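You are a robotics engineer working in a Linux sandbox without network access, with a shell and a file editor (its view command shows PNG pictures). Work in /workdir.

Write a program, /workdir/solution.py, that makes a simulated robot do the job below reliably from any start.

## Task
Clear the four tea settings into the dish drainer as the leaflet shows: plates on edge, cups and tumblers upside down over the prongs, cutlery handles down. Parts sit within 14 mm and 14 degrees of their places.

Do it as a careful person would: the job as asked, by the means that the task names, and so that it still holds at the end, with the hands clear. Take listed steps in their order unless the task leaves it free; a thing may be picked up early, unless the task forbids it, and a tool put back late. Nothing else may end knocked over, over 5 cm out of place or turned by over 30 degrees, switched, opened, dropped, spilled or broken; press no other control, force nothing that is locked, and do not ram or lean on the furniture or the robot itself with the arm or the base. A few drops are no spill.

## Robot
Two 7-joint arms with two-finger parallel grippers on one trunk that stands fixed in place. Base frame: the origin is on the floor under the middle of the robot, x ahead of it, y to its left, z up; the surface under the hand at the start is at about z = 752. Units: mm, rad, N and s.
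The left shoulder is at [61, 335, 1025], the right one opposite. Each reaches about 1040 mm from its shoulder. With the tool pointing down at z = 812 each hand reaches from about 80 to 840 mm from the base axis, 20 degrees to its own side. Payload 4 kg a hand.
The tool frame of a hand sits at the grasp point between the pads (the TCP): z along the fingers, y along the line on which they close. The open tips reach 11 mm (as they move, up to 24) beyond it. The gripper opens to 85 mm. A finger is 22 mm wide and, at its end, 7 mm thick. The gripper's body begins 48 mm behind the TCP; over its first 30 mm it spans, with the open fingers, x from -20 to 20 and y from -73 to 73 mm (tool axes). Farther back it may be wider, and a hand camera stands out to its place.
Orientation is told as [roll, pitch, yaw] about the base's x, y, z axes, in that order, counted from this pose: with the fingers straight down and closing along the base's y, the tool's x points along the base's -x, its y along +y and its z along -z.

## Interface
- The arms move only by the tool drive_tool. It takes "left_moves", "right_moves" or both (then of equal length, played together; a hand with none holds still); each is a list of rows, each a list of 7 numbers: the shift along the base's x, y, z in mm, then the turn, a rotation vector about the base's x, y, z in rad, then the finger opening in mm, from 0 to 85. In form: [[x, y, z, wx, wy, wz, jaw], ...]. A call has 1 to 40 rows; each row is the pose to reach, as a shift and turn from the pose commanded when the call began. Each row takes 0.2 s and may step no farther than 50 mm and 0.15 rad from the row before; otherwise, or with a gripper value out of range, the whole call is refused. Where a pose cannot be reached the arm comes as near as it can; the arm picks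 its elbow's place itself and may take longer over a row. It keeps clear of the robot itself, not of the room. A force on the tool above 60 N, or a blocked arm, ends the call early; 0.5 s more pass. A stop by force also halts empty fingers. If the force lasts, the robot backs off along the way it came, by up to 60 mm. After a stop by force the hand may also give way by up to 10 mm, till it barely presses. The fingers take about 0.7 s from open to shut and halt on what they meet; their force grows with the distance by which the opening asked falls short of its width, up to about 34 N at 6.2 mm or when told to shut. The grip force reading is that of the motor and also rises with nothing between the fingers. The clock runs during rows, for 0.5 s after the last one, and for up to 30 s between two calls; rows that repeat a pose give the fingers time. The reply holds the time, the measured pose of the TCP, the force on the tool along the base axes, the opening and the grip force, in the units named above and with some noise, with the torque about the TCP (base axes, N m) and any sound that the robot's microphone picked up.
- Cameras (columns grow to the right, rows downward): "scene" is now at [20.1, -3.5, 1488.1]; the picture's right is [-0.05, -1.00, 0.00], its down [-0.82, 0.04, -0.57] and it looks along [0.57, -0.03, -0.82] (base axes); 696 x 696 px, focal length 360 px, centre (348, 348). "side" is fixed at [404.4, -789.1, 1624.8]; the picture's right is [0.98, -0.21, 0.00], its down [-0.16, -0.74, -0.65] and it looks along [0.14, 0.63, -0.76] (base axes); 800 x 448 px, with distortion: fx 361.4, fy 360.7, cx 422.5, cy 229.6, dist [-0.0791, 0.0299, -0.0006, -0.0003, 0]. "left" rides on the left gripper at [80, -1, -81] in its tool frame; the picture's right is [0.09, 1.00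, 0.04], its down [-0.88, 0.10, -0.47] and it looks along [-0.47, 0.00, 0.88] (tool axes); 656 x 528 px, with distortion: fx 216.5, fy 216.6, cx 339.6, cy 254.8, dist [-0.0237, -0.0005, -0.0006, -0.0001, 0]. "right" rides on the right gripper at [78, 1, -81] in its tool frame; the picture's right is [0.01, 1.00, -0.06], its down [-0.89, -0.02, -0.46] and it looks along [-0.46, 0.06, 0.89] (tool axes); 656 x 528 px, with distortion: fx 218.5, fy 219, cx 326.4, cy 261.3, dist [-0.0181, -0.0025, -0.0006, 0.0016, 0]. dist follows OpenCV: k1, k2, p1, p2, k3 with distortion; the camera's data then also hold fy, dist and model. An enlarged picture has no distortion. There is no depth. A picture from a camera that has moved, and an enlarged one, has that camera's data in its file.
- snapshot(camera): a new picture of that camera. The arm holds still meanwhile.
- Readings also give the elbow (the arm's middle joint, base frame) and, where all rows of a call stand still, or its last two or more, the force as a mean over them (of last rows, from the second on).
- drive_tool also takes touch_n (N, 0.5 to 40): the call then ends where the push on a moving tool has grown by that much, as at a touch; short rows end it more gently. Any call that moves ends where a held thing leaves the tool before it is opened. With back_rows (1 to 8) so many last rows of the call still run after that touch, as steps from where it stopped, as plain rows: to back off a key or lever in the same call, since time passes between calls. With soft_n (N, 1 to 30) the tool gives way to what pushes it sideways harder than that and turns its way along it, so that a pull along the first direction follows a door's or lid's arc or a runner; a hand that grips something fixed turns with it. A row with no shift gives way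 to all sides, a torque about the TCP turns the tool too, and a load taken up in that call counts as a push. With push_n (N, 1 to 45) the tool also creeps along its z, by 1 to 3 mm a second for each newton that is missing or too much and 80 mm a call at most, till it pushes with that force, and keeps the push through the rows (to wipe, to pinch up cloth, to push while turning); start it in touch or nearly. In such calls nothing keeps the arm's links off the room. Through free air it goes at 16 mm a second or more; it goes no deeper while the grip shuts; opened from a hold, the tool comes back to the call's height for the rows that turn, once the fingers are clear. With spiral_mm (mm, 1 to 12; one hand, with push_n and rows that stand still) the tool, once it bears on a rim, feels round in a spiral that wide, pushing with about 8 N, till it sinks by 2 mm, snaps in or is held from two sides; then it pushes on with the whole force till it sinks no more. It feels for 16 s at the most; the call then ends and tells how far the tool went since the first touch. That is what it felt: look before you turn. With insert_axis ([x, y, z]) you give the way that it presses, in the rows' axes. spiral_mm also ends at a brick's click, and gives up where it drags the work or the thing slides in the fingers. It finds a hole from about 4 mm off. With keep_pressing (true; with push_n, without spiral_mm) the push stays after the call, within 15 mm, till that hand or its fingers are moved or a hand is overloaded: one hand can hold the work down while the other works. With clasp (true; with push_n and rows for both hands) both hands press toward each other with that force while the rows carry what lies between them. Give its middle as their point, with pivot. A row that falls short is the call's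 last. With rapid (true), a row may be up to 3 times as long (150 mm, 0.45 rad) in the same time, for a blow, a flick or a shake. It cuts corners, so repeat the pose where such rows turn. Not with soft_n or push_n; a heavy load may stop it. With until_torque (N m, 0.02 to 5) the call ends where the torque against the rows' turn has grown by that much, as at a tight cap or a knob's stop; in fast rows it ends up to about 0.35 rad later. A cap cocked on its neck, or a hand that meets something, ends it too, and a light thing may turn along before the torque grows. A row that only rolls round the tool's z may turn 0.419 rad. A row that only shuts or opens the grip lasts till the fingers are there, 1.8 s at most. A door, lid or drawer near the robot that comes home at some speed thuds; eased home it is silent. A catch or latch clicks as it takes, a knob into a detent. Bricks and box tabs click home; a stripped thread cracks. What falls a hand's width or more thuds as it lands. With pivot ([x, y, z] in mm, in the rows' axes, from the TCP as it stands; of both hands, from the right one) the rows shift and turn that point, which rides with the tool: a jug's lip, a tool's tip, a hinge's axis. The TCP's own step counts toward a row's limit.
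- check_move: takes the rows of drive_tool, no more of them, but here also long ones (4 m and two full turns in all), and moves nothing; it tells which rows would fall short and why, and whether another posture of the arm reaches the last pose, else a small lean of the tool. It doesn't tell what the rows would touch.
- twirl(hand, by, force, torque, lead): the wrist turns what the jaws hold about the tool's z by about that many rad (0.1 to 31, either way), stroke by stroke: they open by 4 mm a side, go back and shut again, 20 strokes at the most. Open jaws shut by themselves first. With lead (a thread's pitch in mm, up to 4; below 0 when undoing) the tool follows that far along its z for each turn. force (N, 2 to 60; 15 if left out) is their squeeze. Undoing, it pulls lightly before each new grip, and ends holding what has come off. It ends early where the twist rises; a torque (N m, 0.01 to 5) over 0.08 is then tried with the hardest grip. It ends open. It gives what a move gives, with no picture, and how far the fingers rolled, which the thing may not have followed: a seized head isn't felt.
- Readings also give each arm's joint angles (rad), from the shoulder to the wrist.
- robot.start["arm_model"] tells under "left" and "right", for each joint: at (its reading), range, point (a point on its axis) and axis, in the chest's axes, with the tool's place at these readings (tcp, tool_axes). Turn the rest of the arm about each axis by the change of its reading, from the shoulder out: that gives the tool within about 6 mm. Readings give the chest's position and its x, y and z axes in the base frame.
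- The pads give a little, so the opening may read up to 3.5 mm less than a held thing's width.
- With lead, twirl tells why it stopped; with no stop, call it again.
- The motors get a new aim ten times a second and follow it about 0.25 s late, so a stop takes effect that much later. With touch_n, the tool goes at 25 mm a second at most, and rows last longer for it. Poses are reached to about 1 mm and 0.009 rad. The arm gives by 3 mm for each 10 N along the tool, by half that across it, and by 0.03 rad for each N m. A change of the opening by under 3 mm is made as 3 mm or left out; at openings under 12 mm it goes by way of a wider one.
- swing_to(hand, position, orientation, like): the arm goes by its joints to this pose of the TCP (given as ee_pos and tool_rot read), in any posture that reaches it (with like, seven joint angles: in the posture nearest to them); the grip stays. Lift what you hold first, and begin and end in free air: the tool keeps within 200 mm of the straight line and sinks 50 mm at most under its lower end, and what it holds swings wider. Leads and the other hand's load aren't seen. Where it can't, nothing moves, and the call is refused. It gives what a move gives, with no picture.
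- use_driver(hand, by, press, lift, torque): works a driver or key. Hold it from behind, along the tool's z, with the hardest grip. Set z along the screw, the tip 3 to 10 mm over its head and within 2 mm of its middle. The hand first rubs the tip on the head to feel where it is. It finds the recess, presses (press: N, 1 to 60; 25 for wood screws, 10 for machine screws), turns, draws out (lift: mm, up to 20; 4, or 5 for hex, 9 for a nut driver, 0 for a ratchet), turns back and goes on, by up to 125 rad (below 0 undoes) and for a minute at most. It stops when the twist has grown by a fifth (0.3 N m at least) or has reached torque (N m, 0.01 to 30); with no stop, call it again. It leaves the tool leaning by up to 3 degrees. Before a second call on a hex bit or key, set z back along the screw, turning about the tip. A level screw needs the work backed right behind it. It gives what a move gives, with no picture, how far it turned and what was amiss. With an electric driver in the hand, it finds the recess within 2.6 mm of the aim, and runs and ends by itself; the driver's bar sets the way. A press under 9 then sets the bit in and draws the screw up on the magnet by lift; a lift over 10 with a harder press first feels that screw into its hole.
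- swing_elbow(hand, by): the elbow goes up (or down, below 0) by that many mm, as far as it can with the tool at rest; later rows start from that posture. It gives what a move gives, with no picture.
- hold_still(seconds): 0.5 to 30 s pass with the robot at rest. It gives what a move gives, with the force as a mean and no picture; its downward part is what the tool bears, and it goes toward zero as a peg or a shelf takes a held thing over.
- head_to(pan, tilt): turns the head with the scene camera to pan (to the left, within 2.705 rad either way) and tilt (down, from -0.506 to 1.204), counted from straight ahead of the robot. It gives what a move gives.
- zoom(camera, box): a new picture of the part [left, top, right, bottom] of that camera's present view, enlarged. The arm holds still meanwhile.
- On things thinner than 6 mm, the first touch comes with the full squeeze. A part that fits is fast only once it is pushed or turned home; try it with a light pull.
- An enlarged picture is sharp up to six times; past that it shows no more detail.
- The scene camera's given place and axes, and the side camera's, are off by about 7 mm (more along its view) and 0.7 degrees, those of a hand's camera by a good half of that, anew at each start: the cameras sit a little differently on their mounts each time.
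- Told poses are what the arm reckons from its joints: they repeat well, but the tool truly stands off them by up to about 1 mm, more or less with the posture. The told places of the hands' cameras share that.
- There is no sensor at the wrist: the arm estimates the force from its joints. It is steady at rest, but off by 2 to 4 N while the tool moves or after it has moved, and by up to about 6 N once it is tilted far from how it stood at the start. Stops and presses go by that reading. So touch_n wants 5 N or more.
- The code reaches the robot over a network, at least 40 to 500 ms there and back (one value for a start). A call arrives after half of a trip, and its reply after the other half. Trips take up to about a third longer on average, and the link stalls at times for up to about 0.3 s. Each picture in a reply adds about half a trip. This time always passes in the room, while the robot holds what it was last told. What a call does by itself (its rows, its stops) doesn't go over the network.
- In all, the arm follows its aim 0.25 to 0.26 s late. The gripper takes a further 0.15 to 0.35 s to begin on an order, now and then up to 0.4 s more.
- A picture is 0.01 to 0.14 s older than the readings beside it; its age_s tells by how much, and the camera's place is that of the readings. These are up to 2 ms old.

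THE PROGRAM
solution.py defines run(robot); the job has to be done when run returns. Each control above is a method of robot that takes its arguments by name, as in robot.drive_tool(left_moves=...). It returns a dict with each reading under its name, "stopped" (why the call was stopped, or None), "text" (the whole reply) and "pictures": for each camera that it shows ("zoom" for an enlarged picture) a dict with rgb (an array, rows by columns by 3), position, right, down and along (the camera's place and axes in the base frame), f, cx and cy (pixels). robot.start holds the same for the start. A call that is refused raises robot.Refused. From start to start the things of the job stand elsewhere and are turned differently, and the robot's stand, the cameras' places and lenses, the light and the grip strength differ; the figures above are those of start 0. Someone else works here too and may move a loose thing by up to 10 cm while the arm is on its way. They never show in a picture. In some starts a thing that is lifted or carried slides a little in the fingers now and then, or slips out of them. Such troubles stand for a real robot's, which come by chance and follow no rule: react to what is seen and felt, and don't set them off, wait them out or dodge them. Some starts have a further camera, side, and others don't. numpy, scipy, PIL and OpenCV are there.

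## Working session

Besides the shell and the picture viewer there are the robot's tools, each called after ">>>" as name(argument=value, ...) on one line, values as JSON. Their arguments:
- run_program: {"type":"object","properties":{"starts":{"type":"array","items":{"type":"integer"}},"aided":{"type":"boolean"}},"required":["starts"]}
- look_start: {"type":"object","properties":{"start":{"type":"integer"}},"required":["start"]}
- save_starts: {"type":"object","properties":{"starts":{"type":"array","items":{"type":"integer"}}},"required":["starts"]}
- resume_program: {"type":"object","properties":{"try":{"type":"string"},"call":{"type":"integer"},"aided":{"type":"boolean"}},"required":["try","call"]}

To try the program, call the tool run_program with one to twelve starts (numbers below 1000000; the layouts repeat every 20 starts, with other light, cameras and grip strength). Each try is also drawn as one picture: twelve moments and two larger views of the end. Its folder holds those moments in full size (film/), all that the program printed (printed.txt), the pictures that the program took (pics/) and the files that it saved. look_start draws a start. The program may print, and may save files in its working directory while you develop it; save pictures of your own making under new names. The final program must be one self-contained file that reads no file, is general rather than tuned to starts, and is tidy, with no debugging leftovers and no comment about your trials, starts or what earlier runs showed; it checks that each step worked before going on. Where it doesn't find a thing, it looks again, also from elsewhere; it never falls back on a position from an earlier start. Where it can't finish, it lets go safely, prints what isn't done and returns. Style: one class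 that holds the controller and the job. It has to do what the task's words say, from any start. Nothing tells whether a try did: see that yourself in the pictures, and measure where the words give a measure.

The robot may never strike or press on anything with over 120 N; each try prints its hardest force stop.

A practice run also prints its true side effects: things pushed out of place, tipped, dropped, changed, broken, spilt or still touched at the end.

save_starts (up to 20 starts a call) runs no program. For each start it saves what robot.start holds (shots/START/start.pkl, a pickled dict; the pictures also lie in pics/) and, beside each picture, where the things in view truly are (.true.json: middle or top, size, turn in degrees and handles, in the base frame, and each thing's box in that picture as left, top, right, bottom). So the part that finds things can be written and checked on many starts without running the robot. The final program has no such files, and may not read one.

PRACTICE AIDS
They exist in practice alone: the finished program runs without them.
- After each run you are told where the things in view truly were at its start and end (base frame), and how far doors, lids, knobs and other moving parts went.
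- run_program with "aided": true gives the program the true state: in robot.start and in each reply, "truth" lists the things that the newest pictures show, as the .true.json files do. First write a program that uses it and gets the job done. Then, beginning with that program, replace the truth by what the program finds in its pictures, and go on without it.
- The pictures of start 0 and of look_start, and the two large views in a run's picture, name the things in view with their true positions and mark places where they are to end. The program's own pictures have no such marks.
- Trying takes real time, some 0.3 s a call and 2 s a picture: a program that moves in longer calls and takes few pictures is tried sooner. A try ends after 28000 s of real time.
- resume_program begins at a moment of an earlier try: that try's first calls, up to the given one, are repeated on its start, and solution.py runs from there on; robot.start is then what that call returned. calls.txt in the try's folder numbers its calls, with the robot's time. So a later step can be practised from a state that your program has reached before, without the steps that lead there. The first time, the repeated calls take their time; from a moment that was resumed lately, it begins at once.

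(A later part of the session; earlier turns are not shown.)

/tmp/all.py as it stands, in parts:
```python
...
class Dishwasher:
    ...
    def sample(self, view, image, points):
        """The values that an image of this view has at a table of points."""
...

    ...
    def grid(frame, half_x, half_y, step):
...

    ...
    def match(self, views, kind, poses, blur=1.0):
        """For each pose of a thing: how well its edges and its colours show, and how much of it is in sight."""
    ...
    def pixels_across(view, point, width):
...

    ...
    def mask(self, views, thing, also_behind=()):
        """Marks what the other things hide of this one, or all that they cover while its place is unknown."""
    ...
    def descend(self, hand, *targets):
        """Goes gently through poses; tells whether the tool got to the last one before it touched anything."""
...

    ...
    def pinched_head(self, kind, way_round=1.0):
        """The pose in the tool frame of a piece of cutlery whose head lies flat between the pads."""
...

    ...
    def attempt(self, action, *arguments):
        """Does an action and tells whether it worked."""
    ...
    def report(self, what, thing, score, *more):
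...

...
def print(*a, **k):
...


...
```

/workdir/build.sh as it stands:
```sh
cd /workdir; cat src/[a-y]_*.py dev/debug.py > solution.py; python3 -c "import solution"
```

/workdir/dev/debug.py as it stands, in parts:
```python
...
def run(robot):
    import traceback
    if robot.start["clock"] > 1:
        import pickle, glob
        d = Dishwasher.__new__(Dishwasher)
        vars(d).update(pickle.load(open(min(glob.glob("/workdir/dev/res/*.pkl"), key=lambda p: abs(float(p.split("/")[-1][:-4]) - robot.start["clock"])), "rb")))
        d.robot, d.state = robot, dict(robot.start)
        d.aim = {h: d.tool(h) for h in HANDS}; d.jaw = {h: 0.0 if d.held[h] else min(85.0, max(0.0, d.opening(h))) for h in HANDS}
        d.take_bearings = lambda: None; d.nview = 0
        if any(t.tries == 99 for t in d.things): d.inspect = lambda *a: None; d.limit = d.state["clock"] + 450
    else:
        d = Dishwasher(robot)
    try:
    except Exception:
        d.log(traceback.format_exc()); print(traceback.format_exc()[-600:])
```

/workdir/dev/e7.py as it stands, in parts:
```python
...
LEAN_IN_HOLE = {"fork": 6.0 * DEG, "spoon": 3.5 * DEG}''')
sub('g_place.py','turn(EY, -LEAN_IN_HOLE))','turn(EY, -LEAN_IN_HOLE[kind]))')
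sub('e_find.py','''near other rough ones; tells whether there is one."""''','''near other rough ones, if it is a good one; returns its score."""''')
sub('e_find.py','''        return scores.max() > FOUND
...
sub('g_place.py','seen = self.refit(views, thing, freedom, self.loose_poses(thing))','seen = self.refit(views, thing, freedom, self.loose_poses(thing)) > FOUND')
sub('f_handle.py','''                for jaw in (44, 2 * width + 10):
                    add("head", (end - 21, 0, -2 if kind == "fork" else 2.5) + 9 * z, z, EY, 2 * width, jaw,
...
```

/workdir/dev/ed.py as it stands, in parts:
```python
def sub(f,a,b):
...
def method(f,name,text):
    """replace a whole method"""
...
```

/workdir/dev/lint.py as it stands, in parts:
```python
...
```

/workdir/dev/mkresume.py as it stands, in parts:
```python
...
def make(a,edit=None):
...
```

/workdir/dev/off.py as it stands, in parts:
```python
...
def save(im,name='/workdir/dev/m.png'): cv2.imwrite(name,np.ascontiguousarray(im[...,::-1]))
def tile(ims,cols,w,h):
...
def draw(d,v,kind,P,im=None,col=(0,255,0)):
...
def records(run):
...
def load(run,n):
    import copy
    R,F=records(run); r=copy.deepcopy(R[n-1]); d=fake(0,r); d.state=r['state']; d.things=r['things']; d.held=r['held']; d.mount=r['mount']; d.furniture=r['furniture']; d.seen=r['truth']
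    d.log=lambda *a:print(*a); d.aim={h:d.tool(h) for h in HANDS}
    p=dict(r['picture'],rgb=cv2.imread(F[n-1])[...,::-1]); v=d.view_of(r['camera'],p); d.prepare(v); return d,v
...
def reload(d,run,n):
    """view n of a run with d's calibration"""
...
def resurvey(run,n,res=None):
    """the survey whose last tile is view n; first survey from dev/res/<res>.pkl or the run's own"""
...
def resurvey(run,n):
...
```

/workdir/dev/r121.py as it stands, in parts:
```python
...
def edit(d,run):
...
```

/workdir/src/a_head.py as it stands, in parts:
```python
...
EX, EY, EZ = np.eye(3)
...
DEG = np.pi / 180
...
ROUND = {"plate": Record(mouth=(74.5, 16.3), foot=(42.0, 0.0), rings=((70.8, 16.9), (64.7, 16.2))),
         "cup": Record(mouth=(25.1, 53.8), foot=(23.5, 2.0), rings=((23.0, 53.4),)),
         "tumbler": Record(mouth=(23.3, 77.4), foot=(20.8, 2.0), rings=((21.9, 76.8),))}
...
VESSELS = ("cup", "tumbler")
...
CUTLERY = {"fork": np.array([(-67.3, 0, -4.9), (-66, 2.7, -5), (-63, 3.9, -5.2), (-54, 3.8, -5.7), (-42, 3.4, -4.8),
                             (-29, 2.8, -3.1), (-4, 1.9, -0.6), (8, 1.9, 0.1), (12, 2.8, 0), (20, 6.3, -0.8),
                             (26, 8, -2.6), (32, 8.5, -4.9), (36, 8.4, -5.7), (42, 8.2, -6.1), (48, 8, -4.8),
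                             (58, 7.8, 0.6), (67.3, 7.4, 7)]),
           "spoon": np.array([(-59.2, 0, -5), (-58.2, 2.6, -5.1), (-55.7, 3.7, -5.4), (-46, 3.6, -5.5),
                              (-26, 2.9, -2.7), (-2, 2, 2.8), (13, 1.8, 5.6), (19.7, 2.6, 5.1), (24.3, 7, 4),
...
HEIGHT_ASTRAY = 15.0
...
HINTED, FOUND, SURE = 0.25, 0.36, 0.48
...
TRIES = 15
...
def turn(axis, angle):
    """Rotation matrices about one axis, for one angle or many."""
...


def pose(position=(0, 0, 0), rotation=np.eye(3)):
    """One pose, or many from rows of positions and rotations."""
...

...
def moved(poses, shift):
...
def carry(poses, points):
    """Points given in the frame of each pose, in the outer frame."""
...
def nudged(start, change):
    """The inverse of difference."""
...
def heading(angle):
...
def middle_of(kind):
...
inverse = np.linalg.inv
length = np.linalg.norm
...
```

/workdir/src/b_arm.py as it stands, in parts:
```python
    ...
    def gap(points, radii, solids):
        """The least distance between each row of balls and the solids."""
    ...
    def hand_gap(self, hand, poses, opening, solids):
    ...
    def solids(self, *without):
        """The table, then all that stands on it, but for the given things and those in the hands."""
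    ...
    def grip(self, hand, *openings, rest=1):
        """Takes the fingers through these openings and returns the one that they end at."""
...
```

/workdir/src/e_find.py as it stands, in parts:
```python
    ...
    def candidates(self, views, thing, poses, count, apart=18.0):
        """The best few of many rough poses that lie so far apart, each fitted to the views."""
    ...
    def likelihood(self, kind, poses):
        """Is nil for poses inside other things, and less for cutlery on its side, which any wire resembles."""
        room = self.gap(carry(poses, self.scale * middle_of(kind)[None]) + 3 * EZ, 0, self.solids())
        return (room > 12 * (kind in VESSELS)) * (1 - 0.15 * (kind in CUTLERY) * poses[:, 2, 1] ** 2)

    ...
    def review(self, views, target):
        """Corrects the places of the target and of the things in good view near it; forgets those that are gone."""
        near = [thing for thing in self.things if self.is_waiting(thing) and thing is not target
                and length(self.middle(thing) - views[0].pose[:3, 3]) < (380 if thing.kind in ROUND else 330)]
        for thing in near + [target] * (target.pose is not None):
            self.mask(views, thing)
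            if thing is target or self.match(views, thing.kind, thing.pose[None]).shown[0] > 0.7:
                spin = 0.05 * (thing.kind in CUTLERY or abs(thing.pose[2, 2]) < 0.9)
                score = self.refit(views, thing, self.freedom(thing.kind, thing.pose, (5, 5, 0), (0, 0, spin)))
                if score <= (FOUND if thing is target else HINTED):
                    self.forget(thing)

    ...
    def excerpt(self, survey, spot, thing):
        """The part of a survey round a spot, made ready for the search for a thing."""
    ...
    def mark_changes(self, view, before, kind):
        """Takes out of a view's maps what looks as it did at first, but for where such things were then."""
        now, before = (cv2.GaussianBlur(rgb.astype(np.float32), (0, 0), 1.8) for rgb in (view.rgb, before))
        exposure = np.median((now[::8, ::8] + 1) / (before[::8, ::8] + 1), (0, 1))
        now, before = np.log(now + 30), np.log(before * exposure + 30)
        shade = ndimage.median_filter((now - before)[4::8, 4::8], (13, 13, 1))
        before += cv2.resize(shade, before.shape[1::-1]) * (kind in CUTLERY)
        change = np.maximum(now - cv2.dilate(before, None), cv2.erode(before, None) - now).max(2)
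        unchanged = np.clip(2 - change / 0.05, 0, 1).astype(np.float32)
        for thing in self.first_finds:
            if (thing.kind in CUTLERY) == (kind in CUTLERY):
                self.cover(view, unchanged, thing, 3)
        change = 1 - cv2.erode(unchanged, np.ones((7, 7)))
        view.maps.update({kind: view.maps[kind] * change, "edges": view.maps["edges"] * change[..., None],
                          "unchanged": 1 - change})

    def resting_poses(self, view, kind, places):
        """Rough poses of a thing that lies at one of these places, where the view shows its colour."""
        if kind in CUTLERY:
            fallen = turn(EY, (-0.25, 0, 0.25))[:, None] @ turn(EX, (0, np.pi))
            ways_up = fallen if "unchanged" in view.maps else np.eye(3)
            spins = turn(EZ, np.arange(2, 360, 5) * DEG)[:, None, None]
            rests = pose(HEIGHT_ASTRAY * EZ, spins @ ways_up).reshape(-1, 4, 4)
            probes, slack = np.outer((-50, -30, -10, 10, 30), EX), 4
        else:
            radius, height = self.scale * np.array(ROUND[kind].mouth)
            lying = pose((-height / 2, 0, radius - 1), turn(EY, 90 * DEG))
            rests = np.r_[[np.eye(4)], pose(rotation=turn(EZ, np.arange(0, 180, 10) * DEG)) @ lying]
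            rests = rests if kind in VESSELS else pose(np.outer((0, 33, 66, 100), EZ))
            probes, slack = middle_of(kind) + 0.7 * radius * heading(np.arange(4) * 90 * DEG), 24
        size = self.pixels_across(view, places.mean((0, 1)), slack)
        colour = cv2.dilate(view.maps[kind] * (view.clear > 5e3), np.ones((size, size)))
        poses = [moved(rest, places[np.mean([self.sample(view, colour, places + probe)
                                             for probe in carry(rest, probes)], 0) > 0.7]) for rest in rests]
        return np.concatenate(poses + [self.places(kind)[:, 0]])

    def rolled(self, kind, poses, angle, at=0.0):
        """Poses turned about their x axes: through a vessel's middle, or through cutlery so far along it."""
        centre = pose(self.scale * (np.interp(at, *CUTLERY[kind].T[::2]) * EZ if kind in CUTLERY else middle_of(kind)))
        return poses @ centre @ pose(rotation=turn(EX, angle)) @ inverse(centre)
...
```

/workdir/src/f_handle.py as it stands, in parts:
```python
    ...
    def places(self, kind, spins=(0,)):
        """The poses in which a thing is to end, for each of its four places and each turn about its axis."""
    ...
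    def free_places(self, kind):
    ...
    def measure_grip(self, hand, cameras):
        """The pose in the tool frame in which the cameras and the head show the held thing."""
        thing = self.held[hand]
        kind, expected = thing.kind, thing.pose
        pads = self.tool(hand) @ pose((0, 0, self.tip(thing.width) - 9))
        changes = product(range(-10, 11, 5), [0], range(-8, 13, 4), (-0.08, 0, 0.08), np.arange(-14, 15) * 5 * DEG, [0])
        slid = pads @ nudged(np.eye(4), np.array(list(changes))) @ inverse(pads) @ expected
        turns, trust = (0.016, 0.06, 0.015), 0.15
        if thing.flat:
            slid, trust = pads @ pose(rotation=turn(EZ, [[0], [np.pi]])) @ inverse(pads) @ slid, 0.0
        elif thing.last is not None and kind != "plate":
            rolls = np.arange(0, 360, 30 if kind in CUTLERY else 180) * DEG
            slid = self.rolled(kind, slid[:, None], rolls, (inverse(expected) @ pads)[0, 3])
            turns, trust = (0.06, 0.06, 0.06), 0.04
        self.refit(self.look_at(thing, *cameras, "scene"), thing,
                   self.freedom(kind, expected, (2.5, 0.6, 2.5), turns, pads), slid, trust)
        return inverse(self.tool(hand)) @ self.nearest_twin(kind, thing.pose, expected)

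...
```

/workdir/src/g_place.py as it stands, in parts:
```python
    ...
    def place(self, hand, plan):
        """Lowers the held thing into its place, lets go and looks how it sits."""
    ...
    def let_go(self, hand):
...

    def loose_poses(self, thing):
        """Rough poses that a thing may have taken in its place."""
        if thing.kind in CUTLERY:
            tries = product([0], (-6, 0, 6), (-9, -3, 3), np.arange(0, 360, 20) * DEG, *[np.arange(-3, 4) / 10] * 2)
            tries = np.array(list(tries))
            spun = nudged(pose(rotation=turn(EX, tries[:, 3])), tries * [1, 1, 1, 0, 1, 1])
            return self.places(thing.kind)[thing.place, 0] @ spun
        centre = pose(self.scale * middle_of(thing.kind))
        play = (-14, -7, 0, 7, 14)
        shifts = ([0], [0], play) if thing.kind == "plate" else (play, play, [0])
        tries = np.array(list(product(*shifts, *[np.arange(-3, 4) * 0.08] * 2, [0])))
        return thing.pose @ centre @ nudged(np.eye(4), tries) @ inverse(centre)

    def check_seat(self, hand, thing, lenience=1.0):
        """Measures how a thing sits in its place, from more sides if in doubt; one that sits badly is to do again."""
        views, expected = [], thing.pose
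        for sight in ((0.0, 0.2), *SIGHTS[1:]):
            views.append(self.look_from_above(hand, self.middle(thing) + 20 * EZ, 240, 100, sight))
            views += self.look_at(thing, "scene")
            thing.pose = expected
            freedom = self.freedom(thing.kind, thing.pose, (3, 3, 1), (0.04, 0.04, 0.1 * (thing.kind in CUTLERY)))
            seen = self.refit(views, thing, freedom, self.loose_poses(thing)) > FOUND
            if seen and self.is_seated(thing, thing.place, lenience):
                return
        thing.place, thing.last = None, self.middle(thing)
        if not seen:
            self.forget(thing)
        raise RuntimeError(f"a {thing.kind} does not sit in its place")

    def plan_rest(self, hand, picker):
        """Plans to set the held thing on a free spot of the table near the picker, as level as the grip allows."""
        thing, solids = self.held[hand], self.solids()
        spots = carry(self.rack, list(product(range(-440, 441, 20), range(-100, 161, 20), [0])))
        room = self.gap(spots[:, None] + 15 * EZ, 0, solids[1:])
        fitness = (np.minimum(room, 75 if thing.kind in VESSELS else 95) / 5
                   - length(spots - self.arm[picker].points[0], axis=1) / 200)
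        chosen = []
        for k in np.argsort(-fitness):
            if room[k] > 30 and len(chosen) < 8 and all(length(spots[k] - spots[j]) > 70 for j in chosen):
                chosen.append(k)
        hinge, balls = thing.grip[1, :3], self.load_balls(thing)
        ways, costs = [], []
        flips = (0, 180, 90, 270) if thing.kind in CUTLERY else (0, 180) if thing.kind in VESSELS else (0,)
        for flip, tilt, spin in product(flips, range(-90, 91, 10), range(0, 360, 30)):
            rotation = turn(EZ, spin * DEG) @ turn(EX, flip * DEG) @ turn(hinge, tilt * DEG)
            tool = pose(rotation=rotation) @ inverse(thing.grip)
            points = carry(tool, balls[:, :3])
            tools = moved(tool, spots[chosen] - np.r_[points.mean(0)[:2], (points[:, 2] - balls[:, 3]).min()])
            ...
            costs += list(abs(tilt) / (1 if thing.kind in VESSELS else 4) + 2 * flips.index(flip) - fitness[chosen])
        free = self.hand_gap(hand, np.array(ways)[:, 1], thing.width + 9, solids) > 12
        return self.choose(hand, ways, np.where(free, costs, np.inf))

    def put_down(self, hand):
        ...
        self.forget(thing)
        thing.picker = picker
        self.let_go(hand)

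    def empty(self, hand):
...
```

```bash
cd /workdir/dev && export OMP_NUM_THREADS=1 OPENBLAS_NUM_THREADS=1 && python3 - <<'EOF'
from ed import *
sub('f_handle.py','''@ inverse(pads) @ slid, 0.0
''','''@ inverse(pads) @ slid, 0.04
''')
method('e_find.py','resting_poses','''    def resting_poses(self, view, kind, places):
        """Rough poses of a thing that has come to rest at one of these places, where the view shows its colour."""
        fallen, stowed = "unchanged" in view.maps, self.places(kind)[self.free_places(kind), 0]
        stowed = stowed[length(stowed[:, :2, 3] - places.mean((0, 1))[:2], axis=1) < 190]
        if kind in CUTLERY:
            ways_up = turn(EY, (-0.25, 0, 0.25))[:, None] @ turn(EX, (0, np.pi)) if fallen else np.eye(3)
            spins = turn(EZ, np.arange(2, 360, 5) * DEG)[:, None, None]
            rests = pose(HEIGHT_ASTRAY * EZ, spins @ ways_up).reshape(-1, 4, 4)
            probes, slack = np.outer((-50, -30, -10, 10, 30), EX), 4
        else:
            radius, height = self.scale * np.array(ROUND[kind].mouth)
            tilts = np.arange(90, 0, -30 if kind in VESSELS else -10) * DEG
            tilted = pose(np.outer(radius * np.sin(tilts) + height / 2 * np.cos(tilts), EZ), turn(EY, tilts))
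            spins = pose(rotation=turn(EZ, np.arange(0, 360, 10) * DEG))[:, None]
            rests = np.r_[pose(np.outer((0,) if kind in VESSELS else (0, 33, 66, 100), EZ)),
                          (spins @ tilted @ pose(-height / 2 * EZ)).reshape(-1, 4, 4)]
            probes, slack = middle_of(kind) + 0.7 * radius * heading(np.arange(4) * 90 * DEG), 24
        size = self.pixels_across(view, places.mean((0, 1)), slack)
        colour = cv2.dilate(view.maps[kind] * (view.clear > 5e3), np.ones((size, size)))
        poses = [moved(rest, places[np.mean([self.sample(view, colour, places + probe)
                                             for probe in carry(rest, probes)], 0) > 0.7]) for rest in rests]
        return np.concatenate(poses + [self.loose_poses(kind, place) for place in stowed if fallen])
''')
method('g_place.py','loose_poses','''    def loose_poses(self, kind, goal):
        """Rough poses that a thing may have taken in its place."""
        if kind in CUTLERY:
            tries = product([0], (-6, 0, 6), (-9, -3, 3), np.arange(0, 360, 20) * DEG, *[np.arange(-3, 4) / 10] * 2)
            tries = np.array(list(tries))
            return goal @ nudged(pose(rotation=turn(EX, tries[:, 3])), tries * [1, 1, 1, 0, 1, 1])
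        centre = pose(self.scale * middle_of(kind))
        play = (-14, -7, 0, 7, 14)
        shifts = ([0], [0], play) if kind == "plate" else (play, play, [0])
        tries = np.array(list(product(*shifts, *[np.arange(-4, 5) * 0.08] * 2, [0])))
        return goal @ centre @ nudged(np.eye(4), tries) @ inverse(centre)
''')
sub('g_place.py','''        views, expected = [], thing.pose
''','''        views, expected = [], thing.pose
        loose = self.loose_poses(thing.kind, self.places(thing.kind)[thing.place, 0])
''')
sub('g_place.py','freedom, self.loose_poses(thing))','freedom, loose)')
sub('e_find.py','''        room = self.gap(carry(poses, self.scale * middle_of(kind)[None]) + 3 * EZ, 0, self.solids())
''','''        core = 10 * EX if kind in CUTLERY else self.scale * middle_of(kind)
        room = self.gap(carry(poses, core[None]) + 3 * EZ, 0, self.solids())
''')
sub('e_find.py','''                if score <= (FOUND if thing is target else HINTED):
''','''                half_hidden = thing.kind in CUTLERY and thing.pose[2, 0] > 0.8
                if score <= (FOUND if thing is target and not half_hidden else HINTED):
''')
EOF
cat > t41.py <<'EOF'
# t41.py RUN last_tile [handview]: proposals from the survey excerpt (and a hand view) against the truth
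from off import *
run,n=sys.argv[1].replace('s','_start'),int(sys.argv[2])
d,S=resurvey(run,n); R,F=records(run)
t=next(t for t in d.things if t.pose is None and t.tries<TRIES); kind=t.kind; last=np.r_[t.last[:2],d.table]; v=d.excerpt(S,last,t); ims=[]
for V in [[v]]+[[reload(d,run,int(k)),v] for k in sys.argv[3:]]:
    t0=time.time(); d.mask(V,t); P=d.resting_poses(V[0],kind,d.grid(pose(last),132,132,4))
    F=np.array(d.candidates(V[:1],t,P,12)); print(kind,len(P),'%.1fs'%(time.time()-t0))
    if not len(F): ims+=[V[0].rgb]; continue
    sc=d.match(V,kind,F,1.5).score; im=None
    for k in np.argsort(-sc)[:3]: t.pose=F[k]; d.report('cand',t,sc[k],d.likelihood(kind,F[k:k+1]) if not setattr(t,'pose',None) else 0) if 0 else d.report('cand',t,sc[k]); t.pose=None
    for k in np.argsort(-sc)[:2][::-1]: im=draw(d,V[0],kind,F[k],im,(0,255,0) if k==np.argmax(sc) else (255,0,0))
    ims+=[im]
ims+=[np.dstack([(1-v.maps['unchanged'])*255*(v.clear>5e3)]*3)]
save(tile(ims,3,520,460),'/workdir/dev/m_%s.png'%kind)
EOF
(python3 -W ignore t41.py 033s144 67 68 & python3 -W ignore t41.py 033s144 219 220; wait) | sed -E 's/ +/ /g' | cut -c1-150; python3 -c "
import cv2,numpy as np
cv2.imwrite('m.png',np.vstack([cv2.imread('m_spoon.png'),cv2.imread('m_plate.png')]))"
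```

```text
spoon 33020 1.1s
 v67 cand spoon 0.40 [429. 45. 821.] y145 t107 | err [ 7.79 -1.62 2.64] y127 t68 [6.29 6.1 0.02]
 v67 cand spoon 0.36 [418. 71. 821.] y-127 t100 | err [-2.62 24.13 2.64] y127 t68 [ 1.07 38.47 0.02]
 v67 cand spoon 0.14 [423. 44. 821.] y10 t75 | err [ 2.39 -2.54 2.64] y127 t68 [-29.75 16.74 -2.5 ]
spoon 322733 6.4s
 v67 cand spoon 0.10 [554. 60. 765.] y-4 t0
 v67 cand spoon 0.09 [552. 48. 765.] y19 t0
 v67 cand spoon 0.08 [484. 114. 765.] y-170 t0
plate 24408 1.6s
 v219 cand plate 0.53 [580. 107. 825.] y74 t70 | err [ -1.21 8.94 -12.32] y0 t109 
 v219 cand plate 0.48 [601. 101. 825.] y74 t70 | err [ 19.99 3.32 -12.32] y0 t109 
 v219 cand plate 0.45 [560. 112. 825.] y72 t70 | err [-21.46 13.94 -12.32] y0 t109 
plate 318785 8.7s
 v219 cand plate 0.10 [611. -26. 785.] y-99 t20
 v219 cand plate 0.09 [586. -15. 796.] y-118 t30
 v219 cand plate 0.08 [625. -26. 785.] y-80 t20
```

View /workdir/dev/m.png

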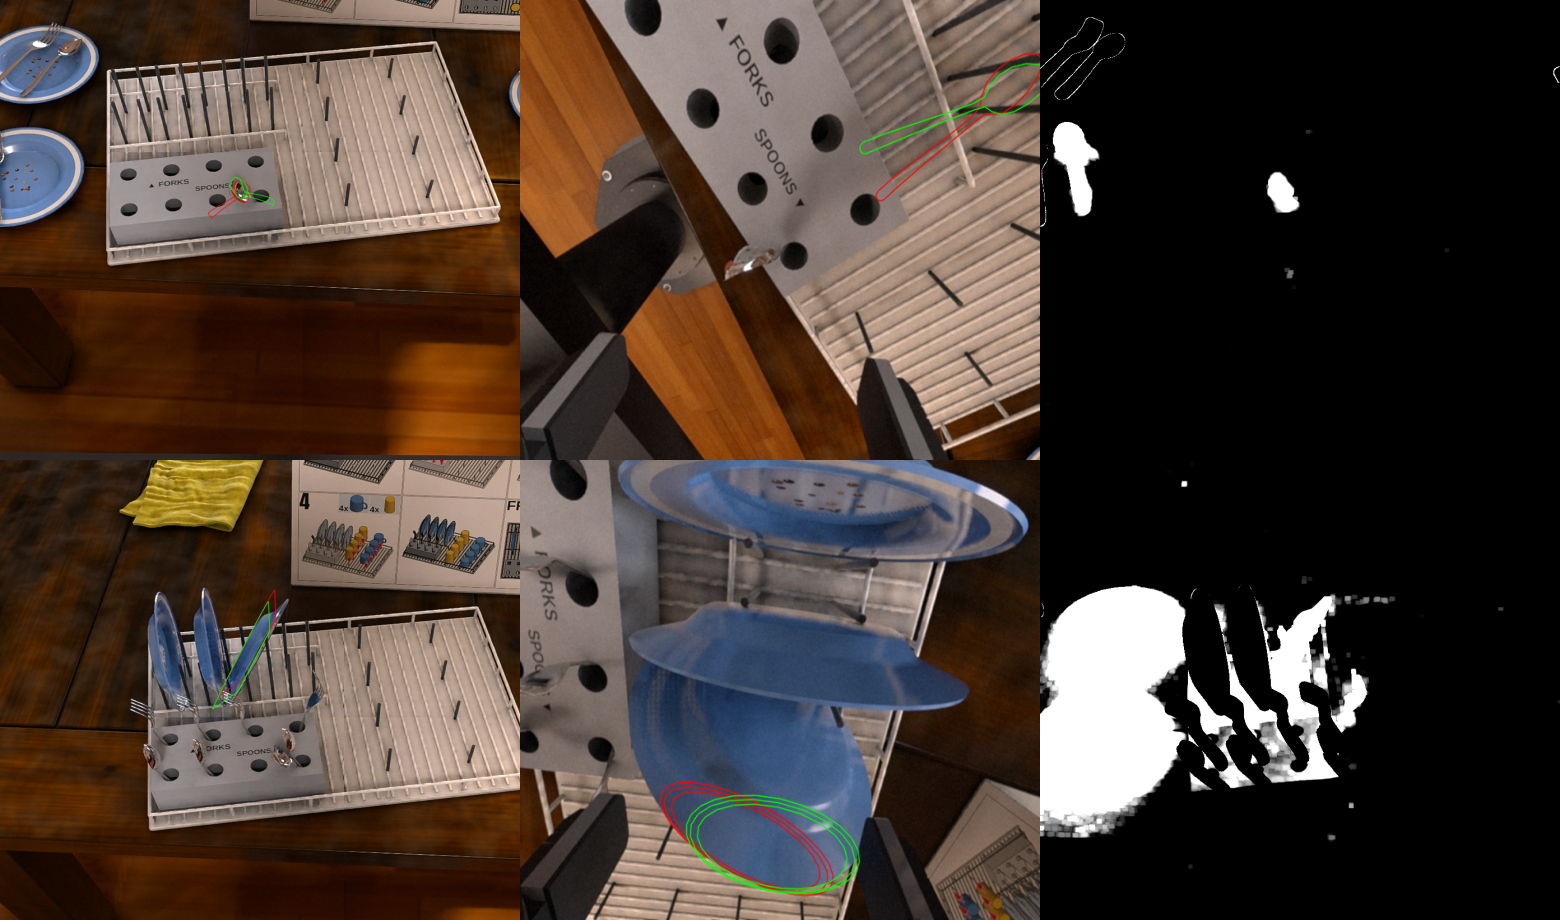

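```bash
cd /workdir/dev && export OMP_NUM_THREADS=1 OPENBLAS_NUM_THREADS=1 && python3 - <<'EOF'
from ed import *
sub('e_find.py','''np.arange(90, 0, -30 if kind in VESSELS else -10) * DEG''','''np.arange(90, 0, -90 if not fallen else -30 if kind in VESSELS else -10) * DEG''')
sub('e_find.py',''' for place in stowed if fallen])''',''' for place in stowed])''')
sub('g_place.py','''hinge, balls = thing.grip[1, :3], self''','''hinge, balls = thing.grip[0 if thing.kind == "plate" else 1, :3], self''')
sub('g_place.py','''        free = self.hand_gap(hand, np.array(ways)[:, 1], thing.width + 9, solids) > 12
''','''        tools = np.array(ways)[:, 1]
        free = self.hand_gap(hand, tools, thing.width + 9, solids) > 12
        if thing.kind == "plate":
            free &= tools[:, 2, 2] < -0.7
''')
sub('g_place.py','''        thing.picker = picker
        self.let_go(hand)
''','''        self.held[hand], thing.picker = None, picker
        if thing.kind == "plate":
            # Its far side rests on the table now; the near side comes down on the opened fingers.
            self.grip(hand, 20)
            back = self.aim[hand] @ pose((0, 0, -20))
            self.descend(hand, moved(back, (self.table + 36 - back[2, 3]) * EZ))
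        self.let_go(hand)
''')
EOF
cat mkresume.py r121.py; (python3 -W ignore t41.py 033s144 67 68 & python3 -W ignore t41.py 033s144 219 220; wait) | sed -E 's/ +/ /g' | cut -c1-150
```

```text
# python3 mkresume.py 032s43:247[:all] ... -> dev/res/<clock>.pkl ; prints try and call. The time is that of a '=====' log line (runs>=032), else the state of the next view is used.
from off import *
import re,os
def make(a,edit=None):
    run,t,*more=a.split(':'); run=run.replace('s','_start'); t=float(t)
    C=[(int(re.match(r'\d+',l)[0]),float(l.split()[1]),l.split()[-1]) for l in open(f'/workdir/runs/{run}/calls.txt')]
    k=max(i for i,c in enumerate(C) if c[1]<t+.55); nz=sum(c[2]=='zoom' for c in C[:k+1])
    d,_=load(run,min(nz+1,len(records(run)[0]))); first(d,run)
    if os.path.exists(f'/workdir/runs/{run}/states.pkl'):
        with open(f'/workdir/runs/{run}/states.pkl','rb') as f:
            while True:
                try: S=pickle.load(f)
                except EOFError: break
                if abs(S['clock']-t)<.6: vars(d).update(S)
    if edit: edit(d,run)
    for th in d.things:
        th.tries=min(th.tries,1)
        if not more and th.place is None and th.pose is not None and not d.is_in_drainer(th) and th.last is None and not d.holder(th): th.tries=99
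    S={k:x for k,x in vars(d).items() if k not in('robot','log','state','aim','jaw','seen')}
    pickle.dump(S,open('res/%.0f.pkl'%C[k][1],'wb')); print(run,C[k],[(th.kind,th.pose is None) for th in d.things if th.place is None and th.tries<99][:4])
if __name__=='__main__':
    for a in sys.argv[1:]: make(a)
from mkresume import *
def edit(d,run):
    e,_=load(run,52); P=e.held['right'].pose
    g=min((g for g in d.grips('spoon') if g.style=='head' and g.cost<2.1 and g.jaw>40),key=lambda g:length(difference(P@g.tool,e.tool('left'))[3:])+g.cost/100)
    th=next(t for t in d.things if t.pose is None); th.grip=inverse(g.tool); th.width=g.width; th.pose=d.tool('left')@th.grip; th.last=None; d.held['left']=th
make('031s121:233',edit)
plate 24408 1.6s
 v219 cand plate 0.53 [580. 107. 825.] y74 t70 | err [ -1.21 8.94 -12.32] y0 t109 
 v219 cand plate 0.48 [601. 101. 825.] y74 t70 | err [ 19.99 3.32 -12.32] y0 t109 
 v219 cand plate 0.45 [560. 112. 825.] y72 t70 | err [-21.46 13.94 -12.32] y0 t109 
plate 31233 1.8s
 v219 cand plate 0.26 [584. 95. 842.] y-96 t99 | err [ 2.55 -2.87 4.62] y0 t109 
 v219 cand plate 0.17 [572. 87. 826.] y80 t90 | err [ -8.83 -11.07 -10.97] y0 t109 
 v219 cand plate 0.16 [582. 69. 826.] y-103 t90 | err [ 0.94 -28.54 -10.97] y0 t109 
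spoon 33020 1.1s
 v67 cand spoon 0.40 [429. 45. 821.] y145 t107 | err [ 7.79 -1.62 2.64] y127 t68 [6.29 6.1 0.02]
 v67 cand spoon 0.36 [418. 71. 821.] y-127 t100 | err [-2.62 24.13 2.64] y127 t68 [ 1.07 38.47 0.02]
 v67 cand spoon 0.14 [423. 44. 821.] y10 t75 | err [ 2.39 -2.54 2.64] y127 t68 [-29.75 16.74 -2.5 ]
spoon 354485 7.2s
 v67 cand spoon 0.10 [404. 174. 821.] y-91 t93
 v67 cand spoon 0.10 [554. 60. 765.] y-4 t0
 v67 cand spoon 0.09 [418. 164. 821.] y-153 t83
```

```bash
cd /workdir/dev && export OMP_NUM_THREADS=1 OPENBLAS_NUM_THREADS=1 && ls res; rm -f res/233.pkl; sed -i 's/^        d.clear_table(); d.log("MEM"/        exec(getattr(d, "pre", "")); d.clear_table(); d.log("MEM"/' debug.py && sed -i 's/^    d.log=lambda \*a:print(\*a); d.aim=/    [vars(t).setdefault("flat",False) for t in d.things]; d.log=lambda *a:print(*a); d.aim=/' off.py && python3 - <<'EOF'
import re
s=open('mkresume.py').read()
s=s.replace("""    if edit: edit(d,run)
    for th in d.things:
        th.tries=min(th.tries,1)""","""    for th in d.things:
        th.tries=min(th.tries,1); vars(th).setdefault('flat',False)""").replace("    S={k:x for k,x in vars(d)","    if edit: edit(d,run)\n    S={k:x for k,x in vars(d)")
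open('mkresume.py','w').write(s)
EOF
cat > r144.py <<'EOF'
from mkresume import *
def flat(d,run):
    t=d.held['right']; t.flat=True; t.grip=d.pinched_head('spoon'); t.last=None
def nospoon(d,run):
    for t in d.things:
        if t.kind=='spoon' and t.pose is None: t.tries=99
def down(d,run):
    nospoon(d,run); d.pre="d.attempt(d.put_down,'right')"
make('033s144:189',flat); make('033s144:234'); make('033s144:1272',nospoon); make('033s144:1650',down)
EOF
python3 -W ignore r144.py; cd ..; sh build.sh; python3 dev/lint.py
```

```text
233.pkl
033_start144 (113, 188.7, 'drive_tool') [('spoon', False), ('fork', False)]
033_start144 (146, 234.1, 'zoom') [('spoon', True), ('fork', False)]
033_start144 (649, 1271.8, 'hold_still') [('plate', True)]
033_start144 (860, 1650.4, 'drive_tool') [('plate', True), ('plate', False)]
long 455 239 if not arrived or "sound" in reply["text"]: self.log("   short:", hand
long 1153 341 self.report("refit" if others is None else "FIT", thing, scores.max(),
long 1280 130 self.log("  examined", self.nview, target, 100 * self.match(views + cl
long 1491 132 self.log("pick", hand, grip.style, "cost %.1f" % plan.cost, "z", plan.
long 1659 177 self.log("meet cost %.1f" % meeting.cost, carry(inverse(self.rack), me
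long 1669 133 self.log("taken %.1f" % width, "want %.1f" % grip.width, self.state[ta
long 1717 127 self.log("place", hand, self.free_place(hand, kind), "cost %.1f" % pla
long 1750 135 length(shift) < 40 and self.log("SEAT", thing.kind, place, shift @ sel
long 1815 137 self.log("put down", hand, thing.kind, carry(inverse(self.rack), plan.
long 1927 204 pickle.dump({k: x for k, x in vars(self).items() if k not in ("robot",
long 1938 134 c = carry(thing.pose, self.scale * (middle_of(thing.kind) + [10.2 * (t
long 1942 127 self.log("  v%d" % getattr(self, "nview", 0), what, thing.kind, "%.2f"
long 1943 364 *(("| err", c - t["centre"], "y%.0f t%s" % (t["yaw"], t.get("tilt", 0)
long 1949 132 pickle.dump(dict(n=self.nview, camera=camera, picture={k: v for k, v i
long 1950 128 state={k: v for k, v in self.state.items() if k not in ("pictures", "t
long 1951 132 things=self.things, held=self.held, rack=self.rack, scale=self.scale, 
long 1968 161 vars(d).update(pickle.load(open(min(glob.glob("/workdir/dev/res/*.pkl"
long 1970 130 d.aim = {h: d.tool(h) for h in HANDS}; d.jaw = {h: 0.0 if d.held[h] el
long 1976 155 exec(getattr(d, "pre", "")); d.clear_table(); d.log("MEM", [l.split()[
unused def __init__
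unused in trouble {'trouble'}
1979 lines ['log(', 'report(', 'truth', 'DEBUG', 'nview', 'pickle']
```

>>> resume_program(try="033_start144", call=146, aided=true)

```text
start 144: the program ran to its end; ended at 392 s after 92 calls; force stops 0; side effects: none; picture: runs/035_start144/film.png
truly, at the start (base frame, mm): dish drainer middle [546.0, 9.0, 799.0], turned -81.0 degrees; blue cake plate middle [490.0, 320.0, 759.0], turned -75.0 degrees; cake fork middle [485.0, 340.0, 771.0], turned 15.0 degrees; coffee spoon middle [496.0, 299.0, 770.0], turned 21.0 degrees; blue cup middle [435.0, 526.0, 777.0], turned 108.0 degrees; yellow tumbler middle [535.0, 489.0, 789.0], turned 92.0 degrees; blue cake plate middle [683.0, 334.0, 759.0], turned -117.0 degrees; cake fork middle [693.0, 352.0, 771.0], turned -27.0 degrees; coffee spoon middle [674.0, 315.0, 770.0], turned -27.0 degrees; blue cup middle [631.0, 464.0, 777.0], turned 44.0 degrees; yellow tumbler middle [724.0, 475.0, 789.0], turned 53.0 degrees; blue cake plate middle [435.0, -330.0, 759.0], turned -91.0 degrees; cake fork middle [435.0, -309.0, 771.0], turned -1.0 degrees; coffee spoon middle [435.0, -351.0, 770.0], turned -1.0 degrees; blue cup middle [569.0, -454.0, 777.0], turned 89.0 degrees; yellow tumbler middle [389.0, -442.0, 789.0], turned -142.0 degrees
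truly, at the end (base frame, mm): dish drainer middle [546.0, 9.0, 799.0], turned -81.0 degrees; blue cake plate middle [490.0, 320.0, 759.0], turned -75.0 degrees; cake fork middle [485.0, 340.0, 771.0], turned 15.0 degrees; coffee spoon middle [407.0, 176.0, 821.0], turned 110.0 degrees; blue cup middle [435.0, 526.0, 777.0], turned 108.0 degrees; yellow tumbler middle [535.0, 489.0, 789.0], turned 92.0 degrees; blue cake plate middle [683.0, 334.0, 759.0], turned -117.0 degrees; cake fork middle [693.0, 352.0, 771.0], turned -27.0 degrees; coffee spoon middle [674.0, 315.0, 770.0], turned -27.0 degrees; blue cup middle [631.0, 464.0, 777.0], turned 44.0 degrees; yellow tumbler middle [724.0, 475.0, 789.0], turned 53.0 degrees; blue cake plate middle [435.0, -330.0, 759.0], turned -91.0 degrees; cake fork middle [455.0, 189.0, 828.0], turned 99.0 degrees; coffee spoon middle [435.0, -351.0, 770.0], turned -1.0 degrees; blue cup middle [569.0, -454.0, 777.0], turned 89.0 degrees; yellow tumbler middle [389.0, -442.0, 789.0], turned -142.0 degrees
Not in the drainer: spoon, spoon, spoon, fork, fork, fork, plate, plate, plate, plate, cup, cup, cup, cup, tumbler, tumbler, tumbler, tumbler
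```

>>> resume_program(try="033_start144", call=113, aided=true)

```text
start 144: the program ran to its end; ended at 385 s after 117 calls; force stops 0; side effects: none; picture: runs/036_start144/film.png
truly, at the start (base frame, mm): dish drainer middle [546.0, 9.0, 799.0], turned -81.0 degrees; blue cake plate middle [490.0, 320.0, 759.0], turned -75.0 degrees; cake fork middle [485.0, 340.0, 771.0], turned 15.0 degrees; coffee spoon middle [496.0, 299.0, 770.0], turned 21.0 degrees; blue cup middle [435.0, 526.0, 777.0], turned 108.0 degrees; yellow tumbler middle [535.0, 489.0, 789.0], turned 92.0 degrees; blue cake plate middle [683.0, 334.0, 759.0], turned -117.0 degrees; cake fork middle [693.0, 352.0, 771.0], turned -27.0 degrees; coffee spoon middle [674.0, 315.0, 770.0], turned -27.0 degrees; blue cup middle [631.0, 464.0, 777.0], turned 44.0 degrees; yellow tumbler middle [724.0, 475.0, 789.0], turned 53.0 degrees; blue cake plate middle [435.0, -330.0, 759.0], turned -91.0 degrees; cake fork middle [435.0, -309.0, 771.0], turned -1.0 degrees; coffee spoon middle [435.0, -351.0, 770.0], turned -1.0 degrees; blue cup middle [569.0, -454.0, 777.0], turned 89.0 degrees; yellow tumbler middle [389.0, -442.0, 789.0], turned -142.0 degrees
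truly, at the end (base frame, mm): dish drainer middle [546.0, 9.0, 799.0], turned -81.0 degrees; blue cake plate middle [490.0, 320.0, 759.0], turned -75.0 degrees; cake fork middle [485.0, 340.0, 771.0], turned 15.0 degrees; coffee spoon middle [407.0, 176.0, 821.0], turned 100.0 degrees; blue cup middle [435.0, 526.0, 777.0], turned 108.0 degrees; yellow tumbler middle [535.0, 489.0, 789.0], turned 92.0 degrees; blue cake plate middle [683.0, 334.0, 759.0], turned -117.0 degrees; cake fork middle [693.0, 352.0, 771.0], turned -27.0 degrees; coffee spoon middle [674.0, 315.0, 770.0], turned -27.0 degrees; blue cup middle [631.0, 464.0, 777.0], turned 44.0 degrees; yellow tumbler middle [724.0, 475.0, 789.0], turned 53.0 degrees; blue cake plate middle [435.0, -330.0, 759.0], turned -91.0 degrees; cake fork middle [455.0, 189.0, 827.0], turned 99.0 degrees; coffee spoon middle [435.0, -351.0, 770.0], turned -1.0 degrees; blue cup middle [569.0, -454.0, 777.0], turned 89.0 degrees; yellow tumbler middle [389.0, -442.0, 789.0], turned -142.0 degrees
Not in the drainer: spoon, spoon, spoon, fork, fork, fork, plate, plate, plate, plate, cup, cup, cup, cup, tumbler, tumbler, tumbler, tumbler
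```

>>> resume_program(try="033_start144", call=860, aided=true)

```text
start 144: the program ran to its end; ended at 2130 s after 240 calls; force stops 0; side effects: none; picture: runs/037_start144/film.png
truly, at the start (base frame, mm): dish drainer middle [546.0, 9.0, 799.0], turned -81.0 degrees; blue cake plate middle [490.0, 320.0, 759.0], turned -75.0 degrees; cake fork middle [485.0, 340.0, 771.0], turned 15.0 degrees; coffee spoon middle [496.0, 299.0, 770.0], turned 21.0 degrees; blue cup middle [435.0, 526.0, 777.0], turned 108.0 degrees; yellow tumbler middle [535.0, 489.0, 789.0], turned 92.0 degrees; blue cake plate middle [683.0, 334.0, 759.0], turned -117.0 degrees; cake fork middle [693.0, 352.0, 771.0], turned -27.0 degrees; coffee spoon middle [674.0, 315.0, 770.0], turned -27.0 degrees; blue cup middle [631.0, 464.0, 777.0], turned 44.0 degrees; yellow tumbler middle [724.0, 475.0, 789.0], turned 53.0 degrees; blue cake plate middle [435.0, -330.0, 759.0], turned -91.0 degrees; cake fork middle [435.0, -309.0, 771.0], turned -1.0 degrees; coffee spoon middle [435.0, -351.0, 770.0], turned -1.0 degrees; blue cup middle [569.0, -454.0, 777.0], turned 89.0 degrees; yellow tumbler middle [389.0, -442.0, 789.0], turned -142.0 degrees
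truly, at the end (base frame, mm): dish drainer middle [545.0, 9.0, 799.0], turned -81.0 degrees; blue cake plate middle [586.0, 98.0, 841.0], turned 3.0 degrees; cake fork middle [475.0, 56.0, 827.0], turned 96.0 degrees; coffee spoon middle [417.0, 42.0, 818.0], turned 160.0 degrees; blue cup middle [435.0, 526.0, 777.0], turned 108.0 degrees; yellow tumbler middle [614.0, 531.0, 789.0], turned 97.0 degrees; blue cake plate middle [579.0, 147.0, 841.0], turned -170.0 degrees; cake fork middle [467.0, 100.0, 828.0], turned 91.0 degrees; coffee spoon middle [739.0, 263.0, 756.0], turned -17.0 degrees; blue cup middle [631.0, 464.0, 777.0], turned 44.0 degrees; yellow tumbler middle [724.0, 475.0, 789.0], turned 53.0 degrees; blue cake plate middle [438.0, -333.0, 759.0], turned -86.0 degrees; cake fork middle [541.0, 244.0, 756.0], turned 10.0 degrees; coffee spoon middle [397.0, 176.0, 818.0], turned 156.0 degrees; blue cup middle [569.0, -454.0, 777.0], turned 89.0 degrees; yellow tumbler middle [389.0, -442.0, 789.0], turned -142.0 degrees
(kinds)
    ~~~~~~~~~~~~~^^^^^^^
  File "solution.py", line 1888, in stow_all
    worked = self.attempt(self.search if thing.pose is None else self.stow, thing)
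  File "solution.py", line 1867, in attempt
    self.log("TROUBLE", trouble); self.trouble(trouble)  # DEBUG
                                  ~~~~~~~~~~~~^^^^^^^^^
  File "solution.py", line 1955, in trouble
    if self.state["clock"] > getattr(self, "limit", 3300): raise ValueError("practice time is up")
                                                           ^^^^^^^^^^^^^^^^^^^^^^^^^^^^^^^^^^^^^^^
ValueError: practice time is up
```

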